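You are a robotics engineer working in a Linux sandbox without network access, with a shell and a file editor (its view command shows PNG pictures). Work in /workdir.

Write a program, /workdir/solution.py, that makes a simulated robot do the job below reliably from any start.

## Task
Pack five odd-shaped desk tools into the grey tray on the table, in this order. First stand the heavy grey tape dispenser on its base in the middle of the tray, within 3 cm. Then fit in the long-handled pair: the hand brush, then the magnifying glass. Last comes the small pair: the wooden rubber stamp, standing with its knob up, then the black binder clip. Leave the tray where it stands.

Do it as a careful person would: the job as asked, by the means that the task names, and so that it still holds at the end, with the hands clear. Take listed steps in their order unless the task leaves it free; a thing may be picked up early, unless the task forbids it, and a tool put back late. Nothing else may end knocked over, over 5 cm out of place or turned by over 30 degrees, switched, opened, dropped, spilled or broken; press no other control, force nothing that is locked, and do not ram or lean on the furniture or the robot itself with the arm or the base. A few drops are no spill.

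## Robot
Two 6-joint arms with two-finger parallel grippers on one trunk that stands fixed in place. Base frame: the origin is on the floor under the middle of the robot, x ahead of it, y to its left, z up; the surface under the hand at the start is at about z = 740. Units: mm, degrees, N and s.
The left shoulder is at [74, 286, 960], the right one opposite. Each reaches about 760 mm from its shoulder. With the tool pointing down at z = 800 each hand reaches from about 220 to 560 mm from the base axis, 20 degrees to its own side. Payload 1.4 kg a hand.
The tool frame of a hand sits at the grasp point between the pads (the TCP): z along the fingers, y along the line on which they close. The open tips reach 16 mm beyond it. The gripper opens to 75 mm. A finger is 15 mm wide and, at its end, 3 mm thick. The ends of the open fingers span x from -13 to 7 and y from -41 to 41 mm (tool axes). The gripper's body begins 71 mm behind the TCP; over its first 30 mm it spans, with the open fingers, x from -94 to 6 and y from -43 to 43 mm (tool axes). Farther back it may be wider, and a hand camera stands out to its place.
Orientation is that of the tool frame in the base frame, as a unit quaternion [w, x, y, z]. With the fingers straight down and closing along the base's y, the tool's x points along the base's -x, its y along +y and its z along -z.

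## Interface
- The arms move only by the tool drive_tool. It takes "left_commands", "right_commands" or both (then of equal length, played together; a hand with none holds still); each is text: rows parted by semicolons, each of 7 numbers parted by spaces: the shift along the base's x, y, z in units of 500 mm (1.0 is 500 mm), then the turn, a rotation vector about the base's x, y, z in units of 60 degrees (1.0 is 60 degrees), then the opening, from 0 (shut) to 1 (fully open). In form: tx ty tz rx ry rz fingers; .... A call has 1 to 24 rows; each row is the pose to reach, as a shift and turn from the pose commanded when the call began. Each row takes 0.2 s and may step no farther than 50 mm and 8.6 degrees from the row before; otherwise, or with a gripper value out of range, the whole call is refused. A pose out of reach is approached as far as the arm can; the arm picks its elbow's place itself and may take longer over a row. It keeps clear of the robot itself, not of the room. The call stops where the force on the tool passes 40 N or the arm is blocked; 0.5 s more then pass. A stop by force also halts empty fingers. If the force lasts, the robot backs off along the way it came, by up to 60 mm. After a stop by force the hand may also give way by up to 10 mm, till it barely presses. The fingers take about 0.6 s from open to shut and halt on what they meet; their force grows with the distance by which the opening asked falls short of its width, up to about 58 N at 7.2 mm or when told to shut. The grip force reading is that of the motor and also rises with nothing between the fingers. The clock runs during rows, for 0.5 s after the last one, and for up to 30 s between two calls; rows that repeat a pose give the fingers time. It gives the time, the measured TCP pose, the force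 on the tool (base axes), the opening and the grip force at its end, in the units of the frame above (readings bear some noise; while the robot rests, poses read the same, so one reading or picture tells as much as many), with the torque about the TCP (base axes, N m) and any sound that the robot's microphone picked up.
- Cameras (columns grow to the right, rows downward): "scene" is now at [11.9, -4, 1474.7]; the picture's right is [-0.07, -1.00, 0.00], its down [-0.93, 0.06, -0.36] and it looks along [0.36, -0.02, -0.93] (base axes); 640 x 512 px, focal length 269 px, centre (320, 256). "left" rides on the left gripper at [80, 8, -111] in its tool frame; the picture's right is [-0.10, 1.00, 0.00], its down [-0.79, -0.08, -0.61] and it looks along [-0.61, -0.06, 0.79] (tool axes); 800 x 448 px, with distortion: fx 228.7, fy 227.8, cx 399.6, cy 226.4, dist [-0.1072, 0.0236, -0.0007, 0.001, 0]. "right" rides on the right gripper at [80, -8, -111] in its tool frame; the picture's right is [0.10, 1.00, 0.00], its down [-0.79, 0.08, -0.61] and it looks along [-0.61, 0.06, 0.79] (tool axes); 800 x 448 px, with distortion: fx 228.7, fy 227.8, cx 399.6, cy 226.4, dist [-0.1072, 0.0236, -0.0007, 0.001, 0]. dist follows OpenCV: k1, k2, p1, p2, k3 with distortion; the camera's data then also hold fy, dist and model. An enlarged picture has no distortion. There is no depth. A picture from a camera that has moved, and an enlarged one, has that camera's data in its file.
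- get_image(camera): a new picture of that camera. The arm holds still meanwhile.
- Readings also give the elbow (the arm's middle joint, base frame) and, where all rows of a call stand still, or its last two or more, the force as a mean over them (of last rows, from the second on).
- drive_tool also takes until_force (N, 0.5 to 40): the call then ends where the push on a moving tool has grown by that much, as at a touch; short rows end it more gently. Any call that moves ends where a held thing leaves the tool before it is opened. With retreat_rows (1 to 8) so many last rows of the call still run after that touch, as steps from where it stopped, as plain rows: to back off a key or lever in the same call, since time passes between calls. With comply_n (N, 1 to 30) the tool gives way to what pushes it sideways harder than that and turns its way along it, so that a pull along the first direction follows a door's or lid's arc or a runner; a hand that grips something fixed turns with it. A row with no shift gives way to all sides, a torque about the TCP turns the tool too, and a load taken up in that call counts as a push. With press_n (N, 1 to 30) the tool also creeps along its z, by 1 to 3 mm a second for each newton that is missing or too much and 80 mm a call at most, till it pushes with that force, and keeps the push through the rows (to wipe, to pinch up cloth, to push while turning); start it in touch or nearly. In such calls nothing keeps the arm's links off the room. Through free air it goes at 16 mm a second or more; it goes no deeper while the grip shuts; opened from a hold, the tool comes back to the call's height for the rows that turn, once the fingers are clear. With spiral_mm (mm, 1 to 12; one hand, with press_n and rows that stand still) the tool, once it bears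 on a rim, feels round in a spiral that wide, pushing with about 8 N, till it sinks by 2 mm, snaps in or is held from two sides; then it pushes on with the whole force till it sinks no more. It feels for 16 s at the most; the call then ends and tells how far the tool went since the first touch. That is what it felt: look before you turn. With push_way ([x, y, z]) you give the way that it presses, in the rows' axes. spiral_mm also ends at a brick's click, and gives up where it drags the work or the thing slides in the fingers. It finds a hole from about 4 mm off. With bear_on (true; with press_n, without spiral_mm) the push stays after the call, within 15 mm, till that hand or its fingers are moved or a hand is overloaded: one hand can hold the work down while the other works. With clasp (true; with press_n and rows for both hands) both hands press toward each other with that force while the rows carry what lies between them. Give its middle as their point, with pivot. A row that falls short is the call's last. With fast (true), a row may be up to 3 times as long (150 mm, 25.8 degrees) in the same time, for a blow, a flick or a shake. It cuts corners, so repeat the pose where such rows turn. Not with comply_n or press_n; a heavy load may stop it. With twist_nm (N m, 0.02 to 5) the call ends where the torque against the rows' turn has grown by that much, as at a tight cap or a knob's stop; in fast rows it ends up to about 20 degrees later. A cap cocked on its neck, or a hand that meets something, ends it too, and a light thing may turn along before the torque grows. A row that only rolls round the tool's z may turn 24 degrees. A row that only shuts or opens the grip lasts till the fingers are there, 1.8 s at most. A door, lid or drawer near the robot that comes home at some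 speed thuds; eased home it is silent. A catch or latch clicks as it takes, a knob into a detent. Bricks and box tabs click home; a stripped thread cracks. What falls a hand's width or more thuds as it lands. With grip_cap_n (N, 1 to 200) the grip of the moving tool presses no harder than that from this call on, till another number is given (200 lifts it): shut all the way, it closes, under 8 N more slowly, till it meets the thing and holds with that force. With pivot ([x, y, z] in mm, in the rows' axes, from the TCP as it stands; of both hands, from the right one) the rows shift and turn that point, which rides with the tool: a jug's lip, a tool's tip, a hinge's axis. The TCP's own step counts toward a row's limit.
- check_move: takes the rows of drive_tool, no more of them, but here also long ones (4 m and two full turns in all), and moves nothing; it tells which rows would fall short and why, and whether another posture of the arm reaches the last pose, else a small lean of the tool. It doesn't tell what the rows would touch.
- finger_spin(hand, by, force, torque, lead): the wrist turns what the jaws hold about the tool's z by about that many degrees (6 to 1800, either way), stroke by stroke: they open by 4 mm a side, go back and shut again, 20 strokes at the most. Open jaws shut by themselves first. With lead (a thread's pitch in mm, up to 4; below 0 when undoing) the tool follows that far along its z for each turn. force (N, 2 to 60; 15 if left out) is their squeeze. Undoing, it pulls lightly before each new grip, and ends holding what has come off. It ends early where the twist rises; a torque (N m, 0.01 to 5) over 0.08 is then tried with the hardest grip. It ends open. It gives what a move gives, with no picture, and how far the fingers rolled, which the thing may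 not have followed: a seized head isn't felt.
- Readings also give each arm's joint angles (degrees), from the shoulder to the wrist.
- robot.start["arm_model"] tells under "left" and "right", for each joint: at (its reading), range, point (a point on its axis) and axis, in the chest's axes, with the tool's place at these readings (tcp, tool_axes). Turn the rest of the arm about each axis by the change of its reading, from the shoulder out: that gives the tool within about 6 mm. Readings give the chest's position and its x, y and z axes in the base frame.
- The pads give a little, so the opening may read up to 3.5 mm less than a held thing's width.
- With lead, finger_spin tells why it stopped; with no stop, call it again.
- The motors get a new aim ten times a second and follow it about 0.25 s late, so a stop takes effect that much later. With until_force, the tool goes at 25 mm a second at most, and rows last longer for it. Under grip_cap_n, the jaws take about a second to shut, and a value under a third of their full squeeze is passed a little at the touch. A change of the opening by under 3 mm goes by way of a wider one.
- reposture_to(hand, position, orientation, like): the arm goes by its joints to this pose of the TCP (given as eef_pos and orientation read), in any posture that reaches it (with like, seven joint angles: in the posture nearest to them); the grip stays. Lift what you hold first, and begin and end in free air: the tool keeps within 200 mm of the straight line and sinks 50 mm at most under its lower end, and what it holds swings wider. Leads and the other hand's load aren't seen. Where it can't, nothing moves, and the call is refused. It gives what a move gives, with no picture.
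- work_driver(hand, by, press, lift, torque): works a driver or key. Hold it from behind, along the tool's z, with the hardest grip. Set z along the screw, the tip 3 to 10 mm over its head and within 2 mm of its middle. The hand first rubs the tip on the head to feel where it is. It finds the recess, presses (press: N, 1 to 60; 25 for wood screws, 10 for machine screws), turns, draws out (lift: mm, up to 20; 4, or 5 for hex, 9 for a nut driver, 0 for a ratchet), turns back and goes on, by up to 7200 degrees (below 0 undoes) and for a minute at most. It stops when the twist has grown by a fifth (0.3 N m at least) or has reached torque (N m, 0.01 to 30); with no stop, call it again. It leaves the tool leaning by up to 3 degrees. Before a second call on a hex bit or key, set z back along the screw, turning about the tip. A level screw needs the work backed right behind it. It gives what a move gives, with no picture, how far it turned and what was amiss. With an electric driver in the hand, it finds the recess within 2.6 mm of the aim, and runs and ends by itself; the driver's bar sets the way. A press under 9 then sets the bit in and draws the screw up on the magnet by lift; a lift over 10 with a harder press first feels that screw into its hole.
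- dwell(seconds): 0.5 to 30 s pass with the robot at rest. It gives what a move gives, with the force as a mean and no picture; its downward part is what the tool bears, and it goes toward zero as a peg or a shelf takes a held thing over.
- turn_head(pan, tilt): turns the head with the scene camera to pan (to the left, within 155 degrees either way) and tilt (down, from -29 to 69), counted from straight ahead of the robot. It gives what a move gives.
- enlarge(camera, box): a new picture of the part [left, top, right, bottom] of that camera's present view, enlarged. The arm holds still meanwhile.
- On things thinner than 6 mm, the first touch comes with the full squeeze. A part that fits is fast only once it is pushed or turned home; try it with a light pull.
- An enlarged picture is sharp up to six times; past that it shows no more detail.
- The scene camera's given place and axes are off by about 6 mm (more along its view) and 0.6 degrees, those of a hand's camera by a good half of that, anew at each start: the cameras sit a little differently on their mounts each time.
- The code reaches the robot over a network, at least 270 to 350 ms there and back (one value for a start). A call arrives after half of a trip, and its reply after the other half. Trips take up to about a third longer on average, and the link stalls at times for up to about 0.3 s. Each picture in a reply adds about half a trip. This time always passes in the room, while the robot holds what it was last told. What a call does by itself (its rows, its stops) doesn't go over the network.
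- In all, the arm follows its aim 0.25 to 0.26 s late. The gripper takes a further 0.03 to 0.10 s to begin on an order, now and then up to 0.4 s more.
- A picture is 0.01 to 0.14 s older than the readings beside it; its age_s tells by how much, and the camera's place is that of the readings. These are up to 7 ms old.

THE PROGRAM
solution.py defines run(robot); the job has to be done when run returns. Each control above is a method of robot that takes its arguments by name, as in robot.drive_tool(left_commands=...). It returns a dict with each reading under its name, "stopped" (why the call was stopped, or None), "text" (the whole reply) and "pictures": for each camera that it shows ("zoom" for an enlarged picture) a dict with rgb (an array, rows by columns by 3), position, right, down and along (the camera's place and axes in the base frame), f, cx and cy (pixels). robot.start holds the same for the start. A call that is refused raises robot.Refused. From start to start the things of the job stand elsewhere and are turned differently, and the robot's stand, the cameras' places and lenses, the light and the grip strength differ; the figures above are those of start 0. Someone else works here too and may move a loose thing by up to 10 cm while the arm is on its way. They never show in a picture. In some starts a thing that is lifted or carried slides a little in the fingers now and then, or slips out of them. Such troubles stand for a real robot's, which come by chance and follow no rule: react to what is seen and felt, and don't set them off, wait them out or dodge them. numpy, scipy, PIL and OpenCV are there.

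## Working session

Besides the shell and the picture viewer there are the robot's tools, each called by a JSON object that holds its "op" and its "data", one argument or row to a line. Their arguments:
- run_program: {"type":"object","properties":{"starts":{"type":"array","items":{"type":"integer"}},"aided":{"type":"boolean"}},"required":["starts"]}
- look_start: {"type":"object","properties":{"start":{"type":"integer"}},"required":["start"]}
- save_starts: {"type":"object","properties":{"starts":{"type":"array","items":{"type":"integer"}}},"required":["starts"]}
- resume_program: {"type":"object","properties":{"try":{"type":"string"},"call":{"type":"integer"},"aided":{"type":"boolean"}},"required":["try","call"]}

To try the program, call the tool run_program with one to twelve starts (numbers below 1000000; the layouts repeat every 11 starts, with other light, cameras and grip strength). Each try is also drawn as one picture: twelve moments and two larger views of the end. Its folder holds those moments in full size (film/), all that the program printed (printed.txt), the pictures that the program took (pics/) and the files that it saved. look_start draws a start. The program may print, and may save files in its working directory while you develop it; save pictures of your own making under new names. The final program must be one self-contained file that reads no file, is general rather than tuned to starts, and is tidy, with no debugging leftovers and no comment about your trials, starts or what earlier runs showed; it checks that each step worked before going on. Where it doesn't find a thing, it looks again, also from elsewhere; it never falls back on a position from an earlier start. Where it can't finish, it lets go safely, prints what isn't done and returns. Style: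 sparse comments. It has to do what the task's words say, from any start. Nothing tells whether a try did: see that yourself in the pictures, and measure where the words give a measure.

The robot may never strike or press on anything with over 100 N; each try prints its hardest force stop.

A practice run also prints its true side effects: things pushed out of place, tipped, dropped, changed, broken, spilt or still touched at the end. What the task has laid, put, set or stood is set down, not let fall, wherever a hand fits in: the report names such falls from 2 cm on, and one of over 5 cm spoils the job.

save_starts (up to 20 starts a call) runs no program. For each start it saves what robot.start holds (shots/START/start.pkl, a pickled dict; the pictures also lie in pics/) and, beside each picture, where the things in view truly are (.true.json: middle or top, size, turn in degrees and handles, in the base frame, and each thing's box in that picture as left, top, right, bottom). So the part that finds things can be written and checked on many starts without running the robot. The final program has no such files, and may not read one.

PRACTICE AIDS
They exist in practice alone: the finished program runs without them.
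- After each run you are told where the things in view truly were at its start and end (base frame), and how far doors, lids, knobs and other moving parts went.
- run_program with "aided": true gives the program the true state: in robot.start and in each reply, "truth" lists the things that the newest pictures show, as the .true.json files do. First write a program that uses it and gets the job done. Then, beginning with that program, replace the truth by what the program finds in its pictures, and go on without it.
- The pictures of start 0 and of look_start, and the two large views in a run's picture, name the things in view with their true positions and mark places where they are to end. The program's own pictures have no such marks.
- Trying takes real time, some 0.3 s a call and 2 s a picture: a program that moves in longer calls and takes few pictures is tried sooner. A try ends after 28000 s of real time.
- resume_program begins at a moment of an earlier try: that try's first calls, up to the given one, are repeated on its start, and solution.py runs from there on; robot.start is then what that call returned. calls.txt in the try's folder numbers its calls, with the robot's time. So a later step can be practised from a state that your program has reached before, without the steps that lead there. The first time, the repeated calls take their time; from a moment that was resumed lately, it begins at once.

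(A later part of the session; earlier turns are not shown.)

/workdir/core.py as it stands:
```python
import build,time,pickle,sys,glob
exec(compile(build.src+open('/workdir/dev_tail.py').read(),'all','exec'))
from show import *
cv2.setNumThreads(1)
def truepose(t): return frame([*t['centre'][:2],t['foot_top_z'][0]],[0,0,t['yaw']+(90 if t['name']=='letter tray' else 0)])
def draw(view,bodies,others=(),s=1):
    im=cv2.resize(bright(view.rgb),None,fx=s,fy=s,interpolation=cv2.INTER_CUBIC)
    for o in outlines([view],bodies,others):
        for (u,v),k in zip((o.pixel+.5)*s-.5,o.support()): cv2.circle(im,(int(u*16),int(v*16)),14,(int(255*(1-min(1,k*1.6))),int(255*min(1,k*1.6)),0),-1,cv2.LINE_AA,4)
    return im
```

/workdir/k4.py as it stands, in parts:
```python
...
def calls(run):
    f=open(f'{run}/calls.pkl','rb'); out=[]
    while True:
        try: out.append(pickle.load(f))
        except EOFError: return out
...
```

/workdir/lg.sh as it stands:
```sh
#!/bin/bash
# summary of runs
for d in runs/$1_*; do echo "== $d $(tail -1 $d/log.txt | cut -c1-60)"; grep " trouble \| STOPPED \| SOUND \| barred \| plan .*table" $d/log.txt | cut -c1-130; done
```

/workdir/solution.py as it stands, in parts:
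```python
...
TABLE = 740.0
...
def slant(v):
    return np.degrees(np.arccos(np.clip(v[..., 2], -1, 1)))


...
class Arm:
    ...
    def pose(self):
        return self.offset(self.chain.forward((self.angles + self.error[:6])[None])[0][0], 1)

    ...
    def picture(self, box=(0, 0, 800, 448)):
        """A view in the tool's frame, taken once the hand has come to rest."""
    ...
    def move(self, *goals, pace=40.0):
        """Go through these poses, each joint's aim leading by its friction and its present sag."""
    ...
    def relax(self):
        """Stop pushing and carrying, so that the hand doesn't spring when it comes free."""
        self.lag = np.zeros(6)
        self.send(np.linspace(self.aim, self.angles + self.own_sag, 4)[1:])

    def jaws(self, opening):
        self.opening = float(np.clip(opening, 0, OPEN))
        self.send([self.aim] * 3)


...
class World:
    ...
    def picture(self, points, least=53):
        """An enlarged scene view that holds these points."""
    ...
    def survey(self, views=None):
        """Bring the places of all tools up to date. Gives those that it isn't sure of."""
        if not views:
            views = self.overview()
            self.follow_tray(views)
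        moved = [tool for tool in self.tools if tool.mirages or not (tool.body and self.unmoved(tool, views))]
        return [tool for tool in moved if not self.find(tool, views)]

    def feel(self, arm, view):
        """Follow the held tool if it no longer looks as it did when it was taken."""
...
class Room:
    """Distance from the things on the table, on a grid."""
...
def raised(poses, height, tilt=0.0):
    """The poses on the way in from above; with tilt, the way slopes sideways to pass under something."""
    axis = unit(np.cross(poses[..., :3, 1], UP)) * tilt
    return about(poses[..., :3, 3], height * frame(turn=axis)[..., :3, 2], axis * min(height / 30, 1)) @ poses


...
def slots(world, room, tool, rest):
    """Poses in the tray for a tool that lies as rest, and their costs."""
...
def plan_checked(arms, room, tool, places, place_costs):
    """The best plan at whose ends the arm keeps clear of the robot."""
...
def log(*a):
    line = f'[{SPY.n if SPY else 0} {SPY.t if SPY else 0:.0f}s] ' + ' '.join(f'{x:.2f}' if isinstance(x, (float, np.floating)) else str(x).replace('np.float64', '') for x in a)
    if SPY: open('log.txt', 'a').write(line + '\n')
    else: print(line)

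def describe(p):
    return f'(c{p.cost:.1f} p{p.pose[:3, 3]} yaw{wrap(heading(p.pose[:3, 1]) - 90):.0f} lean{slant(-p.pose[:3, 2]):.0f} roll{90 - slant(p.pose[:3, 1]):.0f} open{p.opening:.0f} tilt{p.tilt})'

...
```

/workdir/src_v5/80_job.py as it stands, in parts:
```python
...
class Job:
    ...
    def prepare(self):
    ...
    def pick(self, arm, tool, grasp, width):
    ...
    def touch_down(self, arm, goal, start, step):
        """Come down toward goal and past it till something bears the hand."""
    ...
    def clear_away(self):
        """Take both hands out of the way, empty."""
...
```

{"op": "run_program", "data": {
  "starts": [120,123,125,126,127,131,136,137,138,147,148,5000],
  "aided": true
}}

```text
start 120: the program ran to its end; ended at 370 s after 227 calls; force stops 0; side effects: none; picture: runs/028_start120/film.png
truly, at the start (base frame, mm): tape dispenser middle [552.0, -267.0, 776.0], turned -90.0 degrees; letter tray top [460.0, -33.0, 744.0], turned -90.0 degrees; hand brush middle [438.0, 145.0, 779.0], turned 0.0 degrees; magnifying glass middle [554.0, 304.0, 749.0], turned 43.0 degrees; rubber stamp middle [478.0, -255.0, 779.0], turned -95.0 degrees; binder clip middle [373.0, -298.0, 748.0], turned -176.0 degrees; letter tray middle [460.0, -33.0, 772.0], turned -90.0 degrees
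truly, at the end (base frame, mm): tape dispenser middle [468.0, -43.0, 780.0], turned 168.0 degrees; letter tray top [460.0, -33.0, 744.0], turned -90.0 degrees; hand brush middle [466.0, 37.0, 783.0], turned -5.0 degrees; magnifying glass middle [349.0, -55.0, 753.0], turned -69.0 degrees; rubber stamp middle [587.0, -90.0, 783.0], turned -90.0 degrees; binder clip middle [441.0, -111.0, 752.0], turned 0.0 degrees
truly, parts that move: left box latch turns from 0 (shut) to 120 (open) degrees: 120 at the start, 120 to 120 on the way, 120 at the end; lilac notebook cover turns from 0 (shut) to 185 (open) degrees: -0 at the start, -0 to -0 on the way, -0 at the end; right box latch turns from 0 (shut) to 120 (open) degrees: 120 at the start, 120 to 120 on the way, 120 at the end; four-sticker case lid turns from 0 (shut) to 175 (open) degrees: -0 at the start, -0 to -0 on the way, -0 at the end; pink notebook cover turns from 0 (shut) to 185 (open) degrees: -0 at the start, -0 to -0 on the way, -0 at the end; flowered notebook cover turns from 0 (shut) to 185 (open) degrees: -0 at the start, -0 to -0 on the way, -0 at the end; white notebook cover turns from 0 (shut) to 185 (open) degrees: -0 at the start, -0 to -0 on the way, -0 at the end; three-sticker case catch turns from 0 (shut) to 80 (open) degrees: -0 at the start, -0 to -0 on the way, -0 at the end
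the binder clip isn't where it was
All five tools are packed.

start 123: the program ran to its end; ended at 323 s after 206 calls; force stops 0; side effects: none; picture: runs/028_start123/film.png
truly, at the start (base frame, mm): tape dispenser middle [419.0, -373.0, 776.0], turned -90.0 degrees; letter tray top [366.0, 13.0, 744.0], turned -89.0 degrees; hand brush middle [338.0, 195.0, 779.0], turned 0.0 degrees; magnifying glass middle [342.0, 314.0, 749.0], turned 156.0 degrees; rubber stamp middle [338.0, -274.0, 779.0], turned -144.0 degrees; binder clip middle [300.0, -180.0, 748.0], turned -49.0 degrees; letter tray middle [366.0, 13.0, 772.0], turned -89.0 degrees; pink notebook cover middle [604.0, 137.0, 785.0], turned to -0.0 degrees (shut 0.0, open 185.0); right box latch middle [634.0, -483.0, 876.0], turned to 120.0 degrees (shut 0.0, open 120.0); pink notebook middle [604.0, 139.0, 771.0], turned 4.0 degrees; left box latch middle [634.0, -113.0, 876.0], turned to 120.0 degrees (shut 0.0, open 120.0); lilac notebook cover middle [650.0, -51.0, 778.0], turned to -0.0 degrees (shut 0.0, open 185.0); storage box middle [634.0, -298.0, 822.0], turned -90.0 degrees
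truly, at the end (base frame, mm): tape dispenser middle [380.0, 2.0, 780.0], turned -12.0 degrees; letter tray top [366.0, 13.0, 744.0], turned -89.0 degrees; hand brush middle [368.0, 79.0, 783.0], turned -5.0 degrees; magnifying glass middle [312.0, -60.0, 753.0], turned 171.0 degrees; rubber stamp middle [492.0, -6.0, 783.0], turned -104.0 degrees; binder clip middle [256.0, 34.0, 752.0], turned 0.0 degrees; right box latch middle [634.0, -483.0, 876.0], turned to 120.0 degrees (shut 0.0, open 120.0)
truly, parts that move: pink notebook cover turns from 0 (shut) to 185 (open) degrees: -0 at the start, -0 to -0 on the way, -0 at the end; right box latch turns from 0 (shut) to 120 (open) degrees: 120 at the start, 120 to 120 on the way, 120 at the end; left box latch turns from 0 (shut) to 120 (open) degrees: 120 at the start, 120 to 120 on the way, 120 at the end; lilac notebook cover turns from 0 (shut) to 185 (open) degrees: -0 at the start, -0 to -0 on the way, -0 at the end; four-sticker case lid turns from 0 (shut) to 175 (open) degrees: -0 at the start, -0 to -0 on the way, -0 at the end; flowered notebook cover turns from 0 (shut) to 185 (open) degrees: -0 at the start, -0 to -0 on the way, -0 at the end; three-sticker case catch turns from 0 (shut) to 80 (open) degrees: -0 at the start, -0 to -0 on the way, -0 at the end
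All five tools are packed.

start 125: the program ran to its end; ended at 403 s after 238 calls; force stops 0; side effects: none; picture: runs/028_start125/film.png
truly, at the start (base frame, mm): tape dispenser middle [516.0, -362.0, 776.0], turned -90.0 degrees; letter tray top [410.0, 17.0, 744.0], turned -90.0 degrees; hand brush middle [388.0, 195.0, 779.0], turned 0.0 degrees; magnifying glass middle [466.0, 372.0, 749.0], turned 153.0 degrees; rubber stamp middle [348.0, -391.0, 779.0], turned 38.0 degrees; binder clip middle [400.0, -166.0, 748.0], turned 112.0 degrees; letter tray middle [410.0, 17.0, 772.0], turned -90.0 degrees
truly, at the end (base frame, mm): tape dispenser middle [419.0, 1.0, 780.0], turned -40.0 degrees; letter tray top [410.0, 17.0, 744.0], turned -90.0 degrees; hand brush middle [423.0, 88.0, 783.0], turned -11.0 degrees; magnifying glass middle [345.0, -36.0, 753.0], turned 146.0 degrees; rubber stamp middle [298.0, -76.0, 783.0], turned -180.0 degrees; binder clip middle [525.0, -51.0, 752.0], turned 150.0 degrees
truly, parts that move: right box latch turns from 0 (shut) to 120 (open) degrees: 120 at the start, 120 to 120 on the way, 120 at the end; left box latch turns from 0 (shut) to 120 (open) degrees: 120 at the start, 120 to 120 on the way, 120 at the end; lilac notebook cover turns from 0 (shut) to 185 (open) degrees: -0 at the start, -0 to -0 on the way, -0 at the end; four-sticker case lid turns from 0 (shut) to 175 (open) degrees: -0 at the start, -0 to -0 on the way, -0 at the end; white notebook cover turns from 0 (shut) to 185 (open) degrees: -0 at the start, -0 to -0 on the way, -0 at the end; pink notebook cover turns from 0 (shut) to 185 (open) degrees: -0 at the start, -0 to -0 on the way, -0 at the end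; flowered notebook cover turns from 0 (shut) to 185 (open) degrees: -0 at the start, -0 to -0 on the way, -0 at the end; three-sticker case catch turns from 0 (shut) to 80 (open) degrees: -0 at the start, -0 to -0 on the way, -0 at the end
the tape dispenser isn't where it was
the tape dispenser has slipped out
All five tools are packed.

start 126: the program ran to its end; ended at 335 s after 218 calls; force stops 0; side effects: none; picture: runs/028_start126/film.png
truly, at the start (base frame, mm): tape dispenser middle [469.0, -364.0, 776.0], turned -90.0 degrees; letter tray top [360.0, 17.0, 744.0], turned -90.0 degrees; hand brush middle [339.0, 178.0, 779.0], turned -1.0 degrees; magnifying glass middle [368.0, 429.0, 749.0], turned 3.0 degrees; rubber stamp middle [311.0, -333.0, 779.0], turned -154.0 degrees; binder clip middle [386.0, -212.0, 748.0], turned -11.0 degrees; letter tray middle [360.0, 17.0, 772.0], turned -90.0 degrees; pink notebook cover middle [604.0, 137.0, 785.0], turned to -0.0 degrees (shut 0.0, open 185.0); pink notebook middle [604.0, 139.0, 771.0], turned 4.0 degrees; right box latch middle [634.0, -483.0, 876.0], turned to 120.0 degrees (shut 0.0, open 120.0); left box latch middle [634.0, -113.0, 876.0], turned to 120.0 degrees (shut 0.0, open 120.0); lilac notebook cover middle [650.0, -51.0, 778.0], turned to -0.0 degrees (shut 0.0, open 185.0); lilac notebook middle [652.0, -50.0, 764.0], turned -111.0 degrees
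truly, at the end (base frame, mm): tape dispenser middle [370.0, 6.0, 780.0], turned -13.0 degrees; letter tray top [360.0, 17.0, 744.0], turned -90.0 degrees; hand brush middle [366.0, 82.0, 783.0], turned -10.0 degrees; magnifying glass middle [239.0, -4.0, 753.0], turned -75.0 degrees; rubber stamp middle [477.0, -43.0, 783.0], turned -119.0 degrees; binder clip middle [330.0, -70.0, 752.0], turned 1.0 degrees; right box latch middle [634.0, -483.0, 876.0], turned to 120.0 degrees (shut 0.0, open 120.0)
truly, parts that move: pink notebook cover turns from 0 (shut) to 185 (open) degrees: -0 at the start, -0 to -0 on the way, -0 at the end; right box latch turns from 0 (shut) to 120 (open) degrees: 120 at the start, 120 to 120 on the way, 120 at the end; left box latch turns from 0 (shut) to 120 (open) degrees: 120 at the start, 120 to 120 on the way, 120 at the end; lilac notebook cover turns from 0 (shut) to 185 (open) degrees: -0 at the start, -0 to -0 on the way, -0 at the end; four-sticker case lid turns from 0 (shut) to 175 (open) degrees: -0 at the start, -0 to -0 on the way, -0 at the end; flowered notebook cover turns from 0 (shut) to 185 (open) degrees: -0 at the start, -0 to -0 on the way, -0 at the end; white notebook cover turns from 0 (shut) to 185 (open) degrees: -0 at the start, -0 to -0 on the way, -0 at the end; three-sticker case catch turns from 0 (shut) to 80 (open) degrees: -0 at the start, -0 to -0 on the way, -0 at the end
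All five tools are packed.

start 127: the program ran to its end; ended at 336 s after 211 calls; force stops 0; side effects: none; picture: runs/028_start127/film.png
truly, at the start (base frame, mm): tape dispenser middle [507.0, -272.0, 776.0], turned -90.0 degrees; letter tray top [410.0, 17.0, 744.0], turned -90.0 degrees; hand brush middle [389.0, 197.0, 779.0], turned 9.0 degrees; magnifying glass middle [561.0, 343.0, 749.0], turned -163.0 degrees; rubber stamp middle [356.0, -340.0, 779.0], turned 36.0 degrees; binder clip middle [452.0, -154.0, 748.0], turned 49.0 degrees; letter tray middle [410.0, 17.0, 772.0], turned -90.0 degrees; pink notebook cover middle [654.0, 137.0, 785.0], turned to -0.0 degrees (shut 0.0, open 185.0); pink notebook middle [654.0, 139.0, 771.0], turned 4.0 degrees; right box latch middle [684.0, -483.0, 876.0], turned to 120.0 degrees (shut 0.0, open 120.0)
truly, at the end (base frame, mm): tape dispenser middle [424.0, 5.0, 780.0], turned -12.0 degrees; letter tray top [410.0, 17.0, 744.0], turned -90.0 degrees; hand brush middle [413.0, 88.0, 783.0], turned -5.0 degrees; magnifying glass middle [361.0, -56.0, 753.0], turned 175.0 degrees; rubber stamp middle [528.0, -46.0, 783.0], turned 61.0 degrees; binder clip middle [298.0, 19.0, 752.0], turned -105.0 degrees
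truly, parts that move: pink notebook cover turns from 0 (shut) to 185 (open) degrees: -0 at the start, -0 to -0 on the way, -0 at the end; right box latch turns from 0 (shut) to 120 (open) degrees: 120 at the start, 120 to 120 on the way, 120 at the end; left box latch turns from 0 (shut) to 120 (open) degrees: 120 at the start, 120 to 120 on the way, 120 at the end; lilac notebook cover turns from 0 (shut) to 185 (open) degrees: -0 at the start, -0 to -0 on the way, -0 at the end; four-sticker case lid turns from 0 (shut) to 175 (open) degrees: -0 at the start, -0 to -0 on the way, -0 at the end; white notebook cover turns from 0 (shut) to 185 (open) degrees: -0 at the start, -0 to -0 on the way, -0 at the end; flowered notebook cover turns from 0 (shut) to 185 (open) degrees: -0 at the start, -0 to -0 on the way, -0 at the end; three-sticker case catch turns from 0 (shut) to 80 (open) degrees: -0 at the start, -0 to -0 on the way, -0 at the end
All five tools are packed.

start 131: the program ran to its end; ended at 340 s after 208 calls; force stops 0; side effects: none; picture: runs/028_start131/film.png
truly, at the start (base frame, mm): tape dispenser middle [552.0, -267.0, 776.0], turned -90.0 degrees; letter tray top [460.0, -33.0, 744.0], turned -90.0 degrees; hand brush middle [438.0, 145.0, 779.0], turned 0.0 degrees; magnifying glass middle [554.0, 304.0, 749.0], turned 43.0 degrees; rubber stamp middle [478.0, -255.0, 779.0], turned -95.0 degrees; binder clip middle [373.0, -298.0, 748.0], turned -176.0 degrees; letter tray middle [460.0, -33.0, 772.0], turned -90.0 degrees; pink notebook cover middle [704.0, 87.0, 785.0], turned to -0.0 degrees (shut 0.0, open 185.0); pink notebook middle [704.0, 89.0, 771.0], turned 4.0 degrees
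truly, at the end (base frame, mm): tape dispenser middle [471.0, -44.0, 780.0], turned 168.0 degrees; letter tray top [460.0, -33.0, 744.0], turned -90.0 degrees; hand brush middle [465.0, 34.0, 783.0], turned -6.0 degrees; magnifying glass middle [347.0, -56.0, 753.0], turned -70.0 degrees; rubber stamp middle [584.0, -92.0, 783.0], turned -90.0 degrees; binder clip middle [441.0, -107.0, 752.0], turned -1.0 degrees
truly, parts that move: pink notebook cover turns from 0 (shut) to 185 (open) degrees: -0 at the start, -0 to -0 on the way, -0 at the end; left box latch turns from 0 (shut) to 120 (open) degrees: 120 at the start, 120 to 120 on the way, 120 at the end; lilac notebook cover turns from 0 (shut) to 185 (open) degrees: -0 at the start, -0 to -0 on the way, -0 at the end; right box latch turns from 0 (shut) to 120 (open) degrees: 120 at the start, 120 to 120 on the way, 120 at the end; four-sticker case lid turns from 0 (shut) to 175 (open) degrees: -0 at the start, -0 to -0 on the way, -0 at the end; flowered notebook cover turns from 0 (shut) to 185 (open) degrees: -0 at the start, -0 to -0 on the way, -0 at the end; three-sticker case catch turns from 0 (shut) to 80 (open) degrees: -0 at the start, -0 to -0 on the way, -0 at the end
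All five tools are packed.

start 136: the program ran to its end; ended at 387 s after 231 calls; force stops 0; side effects: none; picture: runs/028_start136/film.png
truly, at the start (base frame, mm): tape dispenser middle [516.0, -362.0, 776.0], turned -90.0 degrees; letter tray top [410.0, 17.0, 744.0], turned -90.0 degrees; hand brush middle [388.0, 195.0, 779.0], turned 0.0 degrees; magnifying glass middle [466.0, 372.0, 749.0], turned 153.0 degrees; rubber stamp middle [348.0, -391.0, 779.0], turned 38.0 degrees; binder clip middle [400.0, -166.0, 748.0], turned 112.0 degrees; letter tray middle [410.0, 17.0, 772.0], turned -90.0 degrees; pink notebook cover middle [654.0, 137.0, 785.0], turned to -0.0 degrees (shut 0.0, open 185.0); pink notebook middle [654.0, 139.0, 771.0], turned 4.0 degrees; left box latch middle [684.0, -113.0, 876.0], turned to 120.0 degrees (shut 0.0, open 120.0); lilac notebook cover middle [700.0, -51.0, 778.0], turned to -0.0 degrees (shut 0.0, open 185.0); lilac notebook middle [702.0, -50.0, 764.0], turned -111.0 degrees
truly, at the end (base frame, mm): tape dispenser middle [417.0, 6.0, 780.0], turned 168.0 degrees; letter tray top [411.0, 18.0, 744.0], turned -90.0 degrees; hand brush middle [413.0, 87.0, 783.0], turned -6.0 degrees; magnifying glass middle [359.0, -54.0, 753.0], turned 176.0 degrees; rubber stamp middle [530.0, -41.0, 783.0], turned 75.0 degrees; binder clip middle [285.0, 38.0, 752.0], turned 165.0 degrees
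truly, parts that move: pink notebook cover turns from 0 (shut) to 185 (open) degrees: -0 at the start, -0 to -0 on the way, -0 at the end; left box latch turns from 0 (shut) to 120 (open) degrees: 120 at the start, 120 to 120 on the way, 120 at the end; lilac notebook cover turns from 0 (shut) to 185 (open) degrees: -0 at the start, -0 to -0 on the way, -0 at the end; right box latch turns from 0 (shut) to 120 (open) degrees: 120 at the start, 120 to 120 on the way, 120 at the end; four-sticker case lid turns from 0 (shut) to 175 (open) degrees: -0 at the start, -0 to -0 on the way, -0 at the end; flowered notebook cover turns from 0 (shut) to 185 (open) degrees: -0 at the start, -0 to -0 on the way, -0 at the end
the tape dispenser has slipped out
All five tools are packed.

start 137: the program ran to its end; ended at 375 s after 244 calls; force stops 0; side effects: none; picture: runs/028_start137/film.png
truly, at the start (base frame, mm): tape dispenser middle [469.0, -364.0, 776.0], turned -90.0 degrees; letter tray top [360.0, 17.0, 744.0], turned -90.0 degrees; hand brush middle [339.0, 178.0, 779.0], turned -1.0 degrees; magnifying glass middle [368.0, 429.0, 749.0], turned 3.0 degrees; rubber stamp middle [311.0, -333.0, 779.0], turned -154.0 degrees; binder clip middle [386.0, -212.0, 748.0], turned -11.0 degrees; letter tray middle [360.0, 17.0, 772.0], turned -90.0 degrees; right box latch middle [634.0, -483.0, 876.0], turned to 120.0 degrees (shut 0.0, open 120.0); pink notebook cover middle [604.0, 137.0, 785.0], turned to -0.0 degrees (shut 0.0, open 185.0); pink notebook middle [604.0, 139.0, 771.0], turned 4.0 degrees; left box latch middle [634.0, -113.0, 876.0], turned to 120.0 degrees (shut 0.0, open 120.0)
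truly, at the end (base frame, mm): tape dispenser middle [374.0, 2.0, 780.0], turned -12.0 degrees; letter tray top [360.0, 17.0, 744.0], turned -90.0 degrees; hand brush middle [361.0, 82.0, 783.0], turned -11.0 degrees; magnifying glass middle [245.0, -1.0, 753.0], turned -71.0 degrees; rubber stamp middle [478.0, -47.0, 783.0], turned -119.0 degrees; binder clip middle [339.0, -57.0, 752.0], turned 1.0 degrees
truly, parts that move: right box latch turns from 0 (shut) to 120 (open) degrees: 120 at the start, 120 to 120 on the way, 120 at the end; pink notebook cover turns from 0 (shut) to 185 (open) degrees: -0 at the start, -0 to -0 on the way, -0 at the end; left box latch turns from 0 (shut) to 120 (open) degrees: 120 at the start, 120 to 120 on the way, 120 at the end; lilac notebook cover turns from 0 (shut) to 185 (open) degrees: -0 at the start, -0 to -0 on the way, -0 at the end; four-sticker case lid turns from 0 (shut) to 175 (open) degrees: -0 at the start, -0 to -0 on the way, -0 at the end; white notebook cover turns from 0 (shut) to 185 (open) degrees: -0 at the start, -0 to -0 on the way, -0 at the end; flowered notebook cover turns from 0 (shut) to 185 (open) degrees: -0 at the start, -0 to -0 on the way, -0 at the end; three-sticker case catch turns from 0 (shut) to 80 (open) degrees: -0 at the start, -0 to -0 on the way, -0 at the end
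the tape dispenser isn't where it was
the magnifying glass has slipped out
All five tools are packed.

start 138: the program ran to its end; ended at 383 s after 219 calls; force stops 0; side effects: none; picture: runs/028_start138/film.png
truly, at the start (base frame, mm): tape dispenser middle [507.0, -272.0, 776.0], turned -90.0 degrees; letter tray top [410.0, 17.0, 744.0], turned -90.0 degrees; hand brush middle [389.0, 197.0, 779.0], turned 9.0 degrees; magnifying glass middle [561.0, 343.0, 749.0], turned -163.0 degrees; rubber stamp middle [356.0, -340.0, 779.0], turned 36.0 degrees; binder clip middle [452.0, -154.0, 748.0], turned 49.0 degrees; letter tray middle [410.0, 17.0, 772.0], turned -90.0 degrees; pink notebook cover middle [654.0, 137.0, 785.0], turned to -0.0 degrees (shut 0.0, open 185.0); pink notebook middle [654.0, 139.0, 771.0], turned 4.0 degrees; left box latch middle [684.0, -113.0, 876.0], turned to 120.0 degrees (shut 0.0, open 120.0); right box latch middle [684.0, -483.0, 876.0], turned to 120.0 degrees (shut 0.0, open 120.0); lilac notebook cover middle [700.0, -51.0, 778.0], turned to -0.0 degrees (shut 0.0, open 185.0); lilac notebook middle [702.0, -50.0, 764.0], turned -111.0 degrees
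truly, at the end (base frame, mm): tape dispenser middle [418.0, 6.0, 780.0], turned 168.0 degrees; letter tray top [410.0, 17.0, 744.0], turned -90.0 degrees; hand brush middle [415.0, 84.0, 783.0], turned -6.0 degrees; magnifying glass middle [359.0, -58.0, 753.0], turned 170.0 degrees; rubber stamp middle [538.0, -38.0, 783.0], turned 91.0 degrees; binder clip middle [299.0, 40.0, 752.0], turned 74.0 degrees
truly, parts that move: pink notebook cover turns from 0 (shut) to 185 (open) degrees: -0 at the start, -0 to -0 on the way, -0 at the end; left box latch turns from 0 (shut) to 120 (open) degrees: 120 at the start, 120 to 120 on the way, 120 at the end; right box latch turns from 0 (shut) to 120 (open) degrees: 120 at the start, 120 to 120 on the way, 120 at the end; lilac notebook cover turns from 0 (shut) to 185 (open) degrees: -0 at the start, -0 to -0 on the way, -0 at the end; four-sticker case lid turns from 0 (shut) to 175 (open) degrees: -0 at the start, -0 to -0 on the way, -0 at the end; white notebook cover turns from 0 (shut) to 185 (open) degrees: -0 at the start, -0 to -0 on the way, -0 at the end; flowered notebook cover turns from 0 (shut) to 185 (open) degrees: -0 at the start, -0 to -0 on the way, -0 at the end; three-sticker case catch turns from 0 (shut) to 80 (open) degrees: -0 at the start, -0 to -0 on the way, -0 at the end
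All five tools are packed.

start 147: the program ran to its end; ended at 362 s after 213 calls; force stops 0; side effects: none; picture: runs/028_start147/film.png
truly, at the start (base frame, mm): tape dispenser middle [516.0, -362.0, 776.0], turned -90.0 degrees; letter tray top [410.0, 17.0, 744.0], turned -90.0 degrees; hand brush middle [388.0, 195.0, 779.0], turned 0.0 degrees; magnifying glass middle [466.0, 372.0, 749.0], turned 153.0 degrees; rubber stamp middle [348.0, -391.0, 779.0], turned 38.0 degrees; binder clip middle [400.0, -166.0, 748.0], turned 112.0 degrees; letter tray middle [410.0, 17.0, 772.0], turned -90.0 degrees; pink notebook cover middle [654.0, 137.0, 785.0], turned to -0.0 degrees (shut 0.0, open 185.0); pink notebook middle [654.0, 139.0, 771.0], turned 4.0 degrees; left box latch middle [684.0, -113.0, 876.0], turned to 120.0 degrees (shut 0.0, open 120.0); lilac notebook cover middle [700.0, -51.0, 778.0], turned to -0.0 degrees (shut 0.0, open 185.0)
truly, at the end (base frame, mm): tape dispenser middle [420.0, 6.0, 780.0], turned -13.0 degrees; letter tray top [410.0, 17.0, 744.0], turned -90.0 degrees; hand brush middle [414.0, 84.0, 783.0], turned -5.0 degrees; magnifying glass middle [361.0, -54.0, 753.0], turned 175.0 degrees; rubber stamp middle [295.0, 33.0, 783.0], turned -180.0 degrees; binder clip middle [526.0, -47.0, 752.0], turned 165.0 degrees
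truly, parts that move: pink notebook cover turns from 0 (shut) to 185 (open) degrees: -0 at the start, -0 to -0 on the way, -0 at the end; left box latch turns from 0 (shut) to 120 (open) degrees: 120 at the start, 120 to 120 on the way, 120 at the end; lilac notebook cover turns from 0 (shut) to 185 (open) degrees: -0 at the start, -0 to -0 on the way, -0 at the end; right box latch turns from 0 (shut) to 120 (open) degrees: 120 at the start, 120 to 120 on the way, 120 at the end; four-sticker case lid turns from 0 (shut) to 175 (open) degrees: -0 at the start, -0 to -0 on the way, -0 at the end; flowered notebook cover turns from 0 (shut) to 185 (open) degrees: -0 at the start, -0 to -0 on the way, -0 at the end; three-sticker case catch turns from 0 (shut) to 80 (open) degrees: -0 at the start, -0 to -0 on the way, -0 at the end
All five tools are packed.

start 148: the program ran to its end; ended at 322 s after 210 calls; force stops 0; side effects: none; picture: runs/028_start148/film.png
truly, at the start (base frame, mm): tape dispenser middle [469.0, -364.0, 776.0], turned -90.0 degrees; letter tray top [360.0, 17.0, 744.0], turned -90.0 degrees; hand brush middle [339.0, 178.0, 779.0], turned -1.0 degrees; magnifying glass middle [368.0, 429.0, 749.0], turned 3.0 degrees; rubber stamp middle [311.0, -333.0, 779.0], turned -154.0 degrees; binder clip middle [386.0, -212.0, 748.0], turned -11.0 degrees; letter tray middle [360.0, 17.0, 772.0], turned -90.0 degrees; pink notebook cover middle [604.0, 137.0, 785.0], turned to -0.0 degrees (shut 0.0, open 185.0); pink notebook middle [604.0, 139.0, 771.0], turned 4.0 degrees; left box latch middle [634.0, -113.0, 876.0], turned to 120.0 degrees (shut 0.0, open 120.0); right box latch middle [634.0, -483.0, 876.0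], turned to 120.0 degrees (shut 0.0, open 120.0); lilac notebook cover middle [650.0, -51.0, 778.0], turned to -0.0 degrees (shut 0.0, open 185.0); lilac notebook middle [652.0, -50.0, 764.0], turned -111.0 degrees
truly, at the end (base frame, mm): tape dispenser middle [374.0, 6.0, 780.0], turned -13.0 degrees; letter tray top [360.0, 17.0, 744.0], turned -90.0 degrees; hand brush middle [365.0, 87.0, 783.0], turned -9.0 degrees; magnifying glass middle [244.0, -4.0, 753.0], turned -69.0 degrees; rubber stamp middle [484.0, -39.0, 783.0], turned -105.0 degrees; binder clip middle [343.0, -60.0, 752.0], turned 1.0 degrees; right box latch middle [634.0, -483.0, 876.0], turned to 120.0 degrees (shut 0.0, open 120.0)
truly, parts that move: pink notebook cover turns from 0 (shut) to 185 (open) degrees: -0 at the start, -0 to -0 on the way, -0 at the end; left box latch turns from 0 (shut) to 120 (open) degrees: 120 at the start, 120 to 120 on the way, 120 at the end; right box latch turns from 0 (shut) to 120 (open) degrees: 120 at the start, 120 to 120 on the way, 120 at the end; lilac notebook cover turns from 0 (shut) to 185 (open) degrees: -0 at the start, -0 to -0 on the way, -0 at the end; four-sticker case lid turns from 0 (shut) to 175 (open) degrees: -0 at the start, -0 to -0 on the way, -0 at the end; flowered notebook cover turns from 0 (shut) to 185 (open) degrees: -0 at the start, -0 to -0 on the way, -0 at the end; three-sticker case catch turns from 0 (shut) to 80 (open) degrees: -0 at the start, -0 to -0 on the way, -0 at the end
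All five tools are packed.

start 5000: the program ran to its end; ended at 353 s after 213 calls; force stops 0; side effects: none; picture: runs/028_start5000/film.png
truly, at the start (base frame, mm): tape dispenser middle [507.0, -272.0, 776.0], turned -90.0 degrees; letter tray top [410.0, 17.0, 744.0], turned -90.0 degrees; hand brush middle [389.0, 197.0, 779.0], turned 9.0 degrees; magnifying glass middle [561.0, 343.0, 749.0], turned -163.0 degrees; rubber stamp middle [356.0, -340.0, 779.0], turned 36.0 degrees; binder clip middle [452.0, -154.0, 748.0], turned 49.0 degrees; letter tray middle [410.0, 17.0, 772.0], turned -90.0 degrees; pink notebook cover middle [654.0, 137.0, 785.0], turned to -0.0 degrees (shut 0.0, open 185.0); pink notebook middle [654.0, 139.0, 771.0], turned 4.0 degrees; left box latch middle [684.0, -113.0, 876.0], turned to 120.0 degrees (shut 0.0, open 120.0); right box latch middle [684.0, -483.0, 876.0], turned to 120.0 degrees (shut 0.0, open 120.0); lilac notebook cover middle [700.0, -51.0, 778.0], turned to -0.0 degrees (shut 0.0, open 185.0); lilac notebook middle [702.0, -50.0, 764.0], turned -111.0 degrees
truly, at the end (base frame, mm): tape dispenser middle [422.0, 6.0, 780.0], turned 168.0 degrees; letter tray top [410.0, 17.0, 744.0], turned -90.0 degrees; hand brush middle [413.0, 86.0, 783.0], turned -5.0 degrees; magnifying glass middle [355.0, -57.0, 753.0], turned 170.0 degrees; rubber stamp middle [533.0, -43.0, 783.0], turned 76.0 degrees; binder clip middle [299.0, 42.0, 752.0], turned 74.0 degrees
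truly, parts that move: pink notebook cover turns from 0 (shut) to 185 (open) degrees: -0 at the start, -0 to -0 on the way, -0 at the end; left box latch turns from 0 (shut) to 120 (open) degrees: 120 at the start, 120 to 120 on the way, 120 at the end; right box latch turns from 0 (shut) to 120 (open) degrees: 120 at the start, 120 to 120 on the way, 120 at the end; lilac notebook cover turns from 0 (shut) to 185 (open) degrees: -0 at the start, -0 to -0 on the way, -0 at the end; four-sticker case lid turns from 0 (shut) to 175 (open) degrees: -0 at the start, -0 to -0 on the way, -0 at the end; white notebook cover turns from 0 (shut) to 185 (open) degrees: -0 at the start, -0 to -0 on the way, -0 at the end; flowered notebook cover turns from 0 (shut) to 185 (open) degrees: -0 at the start, -0 to -0 on the way, -0 at the end; three-sticker case catch turns from 0 (shut) to 80 (open) degrees: -0 at the start, -0 to -0 on the way, -0 at the end
All five tools are packed.
```

```bash
cd /workdir && export OMP_NUM_THREADS=1 OPENBLAS_NUM_THREADS=1 && python near.py 028; ./lg.sh 028; for s in 125 136; do echo "--- $s"; grep "plan tape\|grip \|at grasp\|trouble\|held " runs/028_start$s/log.txt | head -14 | cut -c1-150; done; grep -H "plan tape" runs/028_*/log.txt | cut -c1-150
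```

```text
runs/028_start120 10 {'tape': 12, 'rubber': 85, 'binder': 99}
runs/028_start123 2 {'tape': 18, 'rubber': 99}
runs/028_start125 4 {'tape': 12, 'rubber': 99, 'binder': 43}
runs/028_start126 5 {'tape': 8, 'rubber': 98, 'binder': 45}
runs/028_start127 6 {'tape': 12, 'rubber': 89, 'binder': -2}
runs/028_start131 10 {'tape': 12, 'rubber': 87, 'binder': 99}
runs/028_start136 4 {'tape': 6, 'rubber': 98, 'binder': 99}
runs/028_start137 5 {'tape': 4, 'rubber': 90, 'binder': 22}
runs/028_start138 6 {'tape': 13, 'rubber': 94, 'binder': 18}
runs/028_start147 4 {'tape': 7, 'rubber': 99, 'binder': 41}
runs/028_start148 5 {'tape': 6, 'rubber': 93, 'binder': 27}
runs/028_start5000 6 {'tape': 8, 'rubber': 92, 'binder': 20}
== runs/028_start120 [227 369s] end; real 553.84 cpu 82.29
[181 295s] trouble the binder clip isn't where it was
== runs/028_start123 [206 319s] end; real 531.00 cpu 81.02
[167 260s] barred right [ 277.2 -198.6  758.5] right hand would fall short: row 4 (row 4: the arm would meet the robot's body; sho
== runs/028_start125 [238 401s] end; real 599.82 cpu 93.99
[20 51s] trouble the tape dispenser isn't where it was
[39 87s] STOPPED stopped in row 10 (right hand): the held thing left the tool; the commanded pose is now the measured one
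[39 87s] trouble the tape dispenser has slipped out
== runs/028_start126 [218 321s] end; real 552.52 cpu 86.82
== runs/028_start127 [211 335s] end; real 542.99 cpu 79.63
== runs/028_start131 [208 339s] end; real 539.37 cpu 76.54
== runs/028_start136 [231 380s] end; real 602.66 cpu 90.68
[29 66s] STOPPED stopped in row 8 (right hand): the held thing left the tool; the commanded pose is now the measured one
[29 66s] trouble the tape dispenser has slipped out
== runs/028_start137 [244 374s] end; real 599.20 cpu 92.59
[20 49s] trouble the tape dispenser isn't where it was
[120 198s] trouble the magnifying glass has slipped out
[121 199s] STOPPED stopped in row 1 (left hand): the held thing left the tool; the commanded pose is now the measured one
== runs/028_start138 [219 382s] end; real 637.21 cpu 134.27
== runs/028_start147 [213 349s] end; real 553.48 cpu 90.03
== runs/028_start148 [210 321s] end; real 528.73 cpu 78.02
== runs/028_start5000 [213 352s] end; real 554.25 cpu 79.37
--- 125
[18 6s] plan tape dispenser right (c8.4 p[ 526.2 -361.   765.5] yaw-89 lean12 roll7 open75 tilt8) 
[20 51s] trouble the tape dispenser isn't where it was
[27 59s] plan tape dispenser right (c9.0 p[ 526.5 -307.6  779.4] yaw-90 lean13 roll8 open75 tilt15) 
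[35 80s] at grasp [-1.4  0.1 -0.6] [-0.1 -0.1 -0.2]
[37 84s] grip 60.20 59.60
[39 87s] STOPPED stopped in row 10 (right hand): the held thing left the tool; the commanded pose is now the measured one
[39 87s] trouble the tape dispenser has slipped out
[46 95s] plan tape dispenser right (c9.6 p[ 527.  -313.5  779.9] yaw89 lean8 roll-8 open75 tilt-15) 
[53 112s] at grasp [ 0.5  1.3 -0.3] [-0.4  0.1  0.1]
[55 116s] grip 60.40 59.66
[60 123s] held 0.42 477.71 [ 1.4  0.6  0.   0.9 -4.3 -0.5] 0.46
[64 131s] held 0.40 477.71 [ 0.1  0.4  1.4  1.4 -0.9 -0.3] 0.43
[72 140s] held 0.40 477.71 [ 0.4  0.6  0.9  1.4  1.9 -0.5] 0.48
[72 140s] held 0.48 476.29 [-0.1  0.1 -0.1  0.8  0.5 -0.1] 0.48
--- 136
[18 6s] plan tape dispenser right (c7.4 p[ 520.1 -365.5  765.5] yaw-88 lean12 roll7 open75 tilt8) 
[25 60s] at grasp [ 0.4 -0.7 -0. ] [0.1 0.2 0.3]
[27 63s] grip 58.80 60.64
[29 66s] STOPPED stopped in row 8 (right hand): the held thing left the tool; the commanded pose is now the measured one
[29 66s] trouble the tape dispenser has slipped out
[37 74s] plan tape dispenser right (c6.8 p[ 515.  -382.4  779.6] yaw89 lean10 roll1 open69 tilt-15) 
[45 96s] at grasp [0.3 0.6 0. ] [ 0.2 -0.2  0.1]
[47 99s] grip 57.80 56.60
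[52 105s] held 0.65 532.06 [-0.5  0.1  0.3 -0.2  0.2  0. ] 0.66
[54 112s] held 0.54 532.06 [-0.   0.2 -0.5 -0.3 -0.3  0.1] 0.55
[63 122s] held 0.50 532.06 [ 0.7  0.2  0.1 -0.2  0.8 -0.3] 0.53
[86 159s] at grasp [0.1 0.9 0.9] [-0.3  0.2  0.3]
[88 162s] grip 35.80 32.40
[92 167s] held 0.36 322.37 [ 0.5 -0.1  5.7 -0.1  1.5 -0.4] 0.55
runs/028_start120/log.txt:[18 6s] plan tape dispenser right (c3.9 p[ 569.9 -280.3  779.8] yaw91 lean10 roll0 open75 tilt-8) 
runs/028_start123/log.txt:[18 6s] plan tape dispenser right (c1.5 p[ 412.3 -390.2  779.6] yaw-90 lean10 roll-1 open75 tilt0) 
runs/028_start125/log.txt:[18 6s] plan tape dispenser right (c8.4 p[ 526.2 -361.   765.5] yaw-89 lean12 roll7 open75 tilt8) 
runs/028_start125/log.txt:[27 59s] plan tape dispenser right (c9.0 p[ 526.5 -307.6  779.4] yaw-90 lean13 roll8 open75 tilt15) 
runs/028_start125/log.txt:[46 95s] plan tape dispenser right (c9.6 p[ 527.  -313.5  779.9] yaw89 lean8 roll-8 open75 tilt-15) 
runs/028_start126/log.txt:[17 6s] plan tape dispenser right (c9.9 p[ 458.2 -363.9  765.3] yaw-88 lean13 roll8 open75 tilt8) 
runs/028_start127/log.txt:[17 6s] plan tape dispenser right (c4.5 p[ 519.6 -284.4  779.3] yaw-90 lean10 roll-0 open75 tilt15) 
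runs/028_start131/log.txt:[18 6s] plan tape dispenser right (c4.2 p[ 549.7 -291.8  779.5] yaw91 lean10 roll-0 open75 tilt-8) 
runs/028_start136/log.txt:[18 6s] plan tape dispenser right (c7.4 p[ 520.1 -365.5  765.5] yaw-88 lean12 roll7 open75 tilt8) 
runs/028_start136/log.txt:[37 74s] plan tape dispenser right (c6.8 p[ 515.  -382.4  779.6] yaw89 lean10 roll1 open69 tilt-15) 
runs/028_start137/log.txt:[18 6s] plan tape dispenser right (c8.0 p[ 480.5 -363.3  765.5] yaw-88 lean13 roll8 open75 tilt15) 
runs/028_start137/log.txt:[27 56s] plan tape dispenser right (c22.3 p[ 495.7 -286.1  767.1] yaw-91 lean16 roll16 open75 tilt15) 
runs/028_start138/log.txt:[22 6s] plan tape dispenser right (c3.8 p[ 511.7 -290.3  779.4] yaw90 lean10 roll0 open75 tilt-15) 
runs/028_start147/log.txt:[17 8s] plan tape dispenser right (c7.0 p[ 512.7 -360.5  765.4] yaw-89 lean13 roll8 open75 tilt8) 
runs/028_start148/log.txt:[17 6s] plan tape dispenser right (c7.4 p[ 474.1 -359.8  765.1] yaw-87 lean13 roll8 open75 tilt8) 
runs/028_start5000/log.txt:[17 7s] plan tape dispenser right (c4.6 p[ 505.7 -297.7  779.2] yaw91 lean10 roll0 open75 tilt-15) 
```

```bash
cd /workdir && export OMP_NUM_THREADS=1 OPENBLAS_NUM_THREADS=1 && grep -l "dispenser has slipped\|dispenser" runs/0[12]*/printed.txt | xargs grep -H "slipped" | cut -c1-100; python - <<'E'
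import pickle
def load(p):
    f=open(p,'rb')
    while True:
        try: yield pickle.load(f)
        except EOFError: return
for s,(a,b) in ((125,(35,41)),(136,(25,31)),(147,(24,31))):
    print(s)
    for k,name,kw,r in load(f'runs/028_start{s}/calls.pkl'):
        if a<=k<=b and name=='drive_tool':
            print(' ',k,len(kw['right_commands'].split(';')),r['t'],r['right_eef_pos'],r['right_ft_force'],r['right_gripper_width'],r['right_gripper_force'],r['stopped'],[x for x in r if 'sound' in x or 'hear' in x])
E
grep -h "plan tape" runs/025_start114/log.txt runs/025_start115/log.txt; cp src/50_arm.py /tmp/50_v6.py; cp src_v5/50_arm.py src/50_arm.py; python build.py; cp /tmp/50_v6.py src/50_arm.py; grep -n "out = unit" solution.py src/50_arm.py
```

```text
runs/014_start45/printed.txt:the tape dispenser has slipped out
runs/023_start90/printed.txt:the hand brush has slipped out
runs/023_start90/printed.txt:the rubber stamp has slipped out
runs/023_start90/printed.txt:the binder clip has slipped out
runs/024_start95/printed.txt:the tape dispenser has slipped out
runs/024_start95/printed.txt:the hand brush has slipped out
runs/024_start97/printed.txt:the hand brush has slipped out
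runs/028_start125/printed.txt:the tape dispenser has slipped out
runs/028_start136/printed.txt:the tape dispenser has slipped out
runs/028_start137/printed.txt:the magnifying glass has slipped out
125
  35 3 80.4 [522.4, -316.4, 782.5] [-5.7, -0.4, 1.1] 75.0 0.1 None []
  36 3 81.9 [523.8, -316.6, 783.7] [-0.6, 0.1, 1.0] 75.0 0.1 None []
  37 3 83.6 [522.1, -316.5, 783.2] [2.9, -0.5, 0.7] 60.2 60.3 None []
  39 10 86.9 [504.5, -313.7, 849.7] [0.0, -0.1, 1.1] 0.0 46.0 stopped in row 10 (right hand): the held thing left the tool; the commanded pose is now the measured one []
  40 3 88.5 [504.2, -314.8, 849.7] [-3.1, -0.1, 0.4] 0.0 45.9 None []
  41 3 90.2 [504.3, -314.8, 849.7] [-2.9, 0.8, 0.1] 16.0 0.1 None []
136
  25 2 59.5 [517.7, -369.7, 767.3] [-8.0, 2.0, 2.3] 74.9 0.1 None []
  26 3 61.0 [519.7, -370.0, 768.7] [-0.9, -0.4, -0.4] 74.9 0.1 None []
  27 3 62.7 [518.2, -370.0, 769.6] [-0.2, -0.2, 2.3] 58.8 59.6 None []
  29 8 66.0 [508.0, -369.1, 856.4] [-3.8, 0.7, 0.9] 0.0 45.9 stopped in row 8 (right hand): the held thing left the tool; the commanded pose is now the measured one []
  30 3 67.5 [507.9, -368.5, 856.4] [-2.6, 0.8, -0.9] 0.0 46.5 None []
  31 3 69.3 [507.8, -368.1, 856.2] [-3.6, 0.2, -0.5] 16.1 0.1 None []
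147
  24 3 61.2 [517.4, -372.2, 780.4] [-6.7, 0.3, -0.4] 74.9 0.0 None []
  25 2 62.5 [520.3, -369.9, 766.5] [-6.5, -0.6, 2.0] 74.9 0.1 None []
  26 3 64.0 [521.0, -369.1, 767.9] [-1.8, 0.3, 1.4] 74.9 0.0 None []
  27 3 65.7 [519.7, -369.2, 768.9] [0.7, -0.8, 2.8] 59.0 58.3 None []
  29 8 68.8 [490.8, -367.2, 840.9] [0.9, 0.7, -8.5] 58.8 56.1 None []
  30 2 70.1 [501.3, -372.7, 865.9] [-0.1, 0.8, -9.4] 58.8 56.3 None []
  31 3 71.6 [501.6, -372.7, 866.1] [-0.2, 0.7, -8.5] 58.8 55.8 None []
[18 8s] plan tape dispenser right (c5.6 p[ 510.4 -375.8  765.9] yaw-91 lean8 roll8 open75 tilt8) 
[18 6s] plan tape dispenser right (c6.8 p[ 458.4 -355.5  765.8] yaw-89 lean8 roll8 open75 tilt8) 
solution.py:792:        out = unit(np.cross(along, np.cross(centre - self.points[0], UP)))
src/50_arm.py:68:        out = unit(np.cross(along, np.cross(UP, centre - self.points[0])))
```

{"op": "run_program", "data": {
  "starts": [125,136],
  "aided": true
}}

```text
start 125: the program ran to its end; ended at 341 s after 212 calls; force stops 0; side effects: none; picture: runs/029_start125/film.png
truly, at the start (base frame, mm): tape dispenser middle [516.0, -362.0, 776.0], turned -90.0 degrees; letter tray top [410.0, 17.0, 744.0], turned -90.0 degrees; hand brush middle [388.0, 195.0, 779.0], turned 0.0 degrees; magnifying glass middle [466.0, 372.0, 749.0], turned 153.0 degrees; rubber stamp middle [348.0, -391.0, 779.0], turned 38.0 degrees; binder clip middle [400.0, -166.0, 748.0], turned 112.0 degrees; letter tray middle [410.0, 17.0, 772.0], turned -90.0 degrees
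truly, at the end (base frame, mm): tape dispenser middle [419.0, 3.0, 780.0], turned -12.0 degrees; letter tray top [410.0, 17.0, 744.0], turned -90.0 degrees; hand brush middle [411.0, 85.0, 783.0], turned -10.0 degrees; magnifying glass middle [357.0, -57.0, 753.0], turned 170.0 degrees; rubber stamp middle [520.0, -51.0, 783.0], turned 74.0 degrees; binder clip middle [288.0, 46.0, 752.0], turned 165.0 degrees
truly, parts that move: right box latch turns from 0 (shut) to 120 (open) degrees: 120 at the start, 120 to 120 on the way, 120 at the end; left box latch turns from 0 (shut) to 120 (open) degrees: 120 at the start, 120 to 120 on the way, 120 at the end; lilac notebook cover turns from 0 (shut) to 185 (open) degrees: -0 at the start, -0 to -0 on the way, -0 at the end; four-sticker case lid turns from 0 (shut) to 175 (open) degrees: -0 at the start, -0 to -0 on the way, -0 at the end; pink notebook cover turns from 0 (shut) to 185 (open) degrees: -0 at the start, -0 to -0 on the way, -0 at the end; flowered notebook cover turns from 0 (shut) to 185 (open) degrees: -0 at the start, -0 to -0 on the way, -0 at the end; white notebook cover turns from 0 (shut) to 185 (open) degrees: -0 at the start, -0 to -0 on the way, -0 at the end; three-sticker case catch turns from 0 (shut) to 80 (open) degrees: -0 at the start, -0 to -0 on the way, -0 at the end
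All five tools are packed.

start 136: the program ran to its end; ended at 345 s after 210 calls; force stops 0; side effects: none; picture: runs/029_start136/film.png
truly, at the start (base frame, mm): tape dispenser middle [516.0, -362.0, 776.0], turned -90.0 degrees; letter tray top [410.0, 17.0, 744.0], turned -90.0 degrees; hand brush middle [388.0, 195.0, 779.0], turned 0.0 degrees; magnifying glass middle [466.0, 372.0, 749.0], turned 153.0 degrees; rubber stamp middle [348.0, -391.0, 779.0], turned 38.0 degrees; binder clip middle [400.0, -166.0, 748.0], turned 112.0 degrees; letter tray middle [410.0, 17.0, 772.0], turned -90.0 degrees; pink notebook cover middle [654.0, 137.0, 785.0], turned to -0.0 degrees (shut 0.0, open 185.0); pink notebook middle [654.0, 139.0, 771.0], turned 4.0 degrees; left box latch middle [684.0, -113.0, 876.0], turned to 120.0 degrees (shut 0.0, open 120.0); lilac notebook cover middle [700.0, -51.0, 778.0], turned to -0.0 degrees (shut 0.0, open 185.0); lilac notebook middle [702.0, -50.0, 764.0], turned -111.0 degrees
truly, at the end (base frame, mm): tape dispenser middle [422.0, 4.0, 780.0], turned -12.0 degrees; letter tray top [409.0, 17.0, 744.0], turned -90.0 degrees; hand brush middle [411.0, 84.0, 783.0], turned -6.0 degrees; magnifying glass middle [356.0, -57.0, 753.0], turned 170.0 degrees; rubber stamp middle [294.0, 29.0, 783.0], turned -180.0 degrees; binder clip middle [528.0, -51.0, 752.0], turned 165.0 degrees
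truly, parts that move: pink notebook cover turns from 0 (shut) to 185 (open) degrees: -0 at the start, -0 to -0 on the way, -0 at the end; left box latch turns from 0 (shut) to 120 (open) degrees: 120 at the start, 120 to 120 on the way, 120 at the end; lilac notebook cover turns from 0 (shut) to 185 (open) degrees: -0 at the start, -0 to -0 on the way, -0 at the end; right box latch turns from 0 (shut) to 120 (open) degrees: 120 at the start, 120 to 120 on the way, 120 at the end; four-sticker case lid turns from 0 (shut) to 175 (open) degrees: -0 at the start, -0 to -0 on the way, -0 at the end; flowered notebook cover turns from 0 (shut) to 185 (open) degrees: -0 at the start, -0 to -0 on the way, -0 at the end; three-sticker case catch turns from 0 (shut) to 80 (open) degrees: -0 at the start, -0 to -0 on the way, -0 at the end
All five tools are packed.
```

```bash
cd /workdir && python build.py && grep -n "out = unit" solution.py && tail -8 src/80_job.py && cat > x_lift.py <<'E'


def lifts(self):
    self.prepare()
    world, tool = self.world, self.world.tools[0]
    costs, out = tool.costs.copy(), []
    for _ in range(5):
        tool.costs = costs.copy()
        before = tool.body
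        try:
            room = Room(world, tool)
            arm, grasp, width, chosen = plan_checked(self.arms, room, tool, *slots(world, room, tool, tool.rests[0]))
            log("plan", tool.name, arm.side, describe(grasp))
            self.pick(arm, tool, grasp, width)
            out.append(f"z{grasp.pose[2, 3] - TABLE:.0f} roll{90 - slant(grasp.pose[:3, 1]):.0f} " + ("held" if arm.held else "SLIP"))
            if arm.held:
                world.feel(arm, arm.picture())
                arm.move(raised(arm.source, 40, grasp.tilt), raised(arm.source, 12, grasp.tilt), pace=10)
                self.touch_down(arm, arm.source, 12, 4)
                arm.relax()
                arm.held = None
                arm.jaws(75)
                arm.way_out = grasp.tilt
        except Trouble as trouble:
            out.append(str(trouble))
        self.clear_away()
        tool.body = tool.body or before
        world.survey()
    print(out)


Job.run = lifts
E
cat x_lift.py >> solution.py
```

```text
792:        out = unit(np.cross(along, np.cross(UP, centre - self.points[0])))
        left = [tool.name for tool in tools if not self.packed(tool)]
        print("Not done: " + ", ".join(left) if left else "All five tools are packed.")


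def run(robot):
    robot = Spy(robot)  # DEV
    Job(robot).run()
    robot.finish()  # DEV
```

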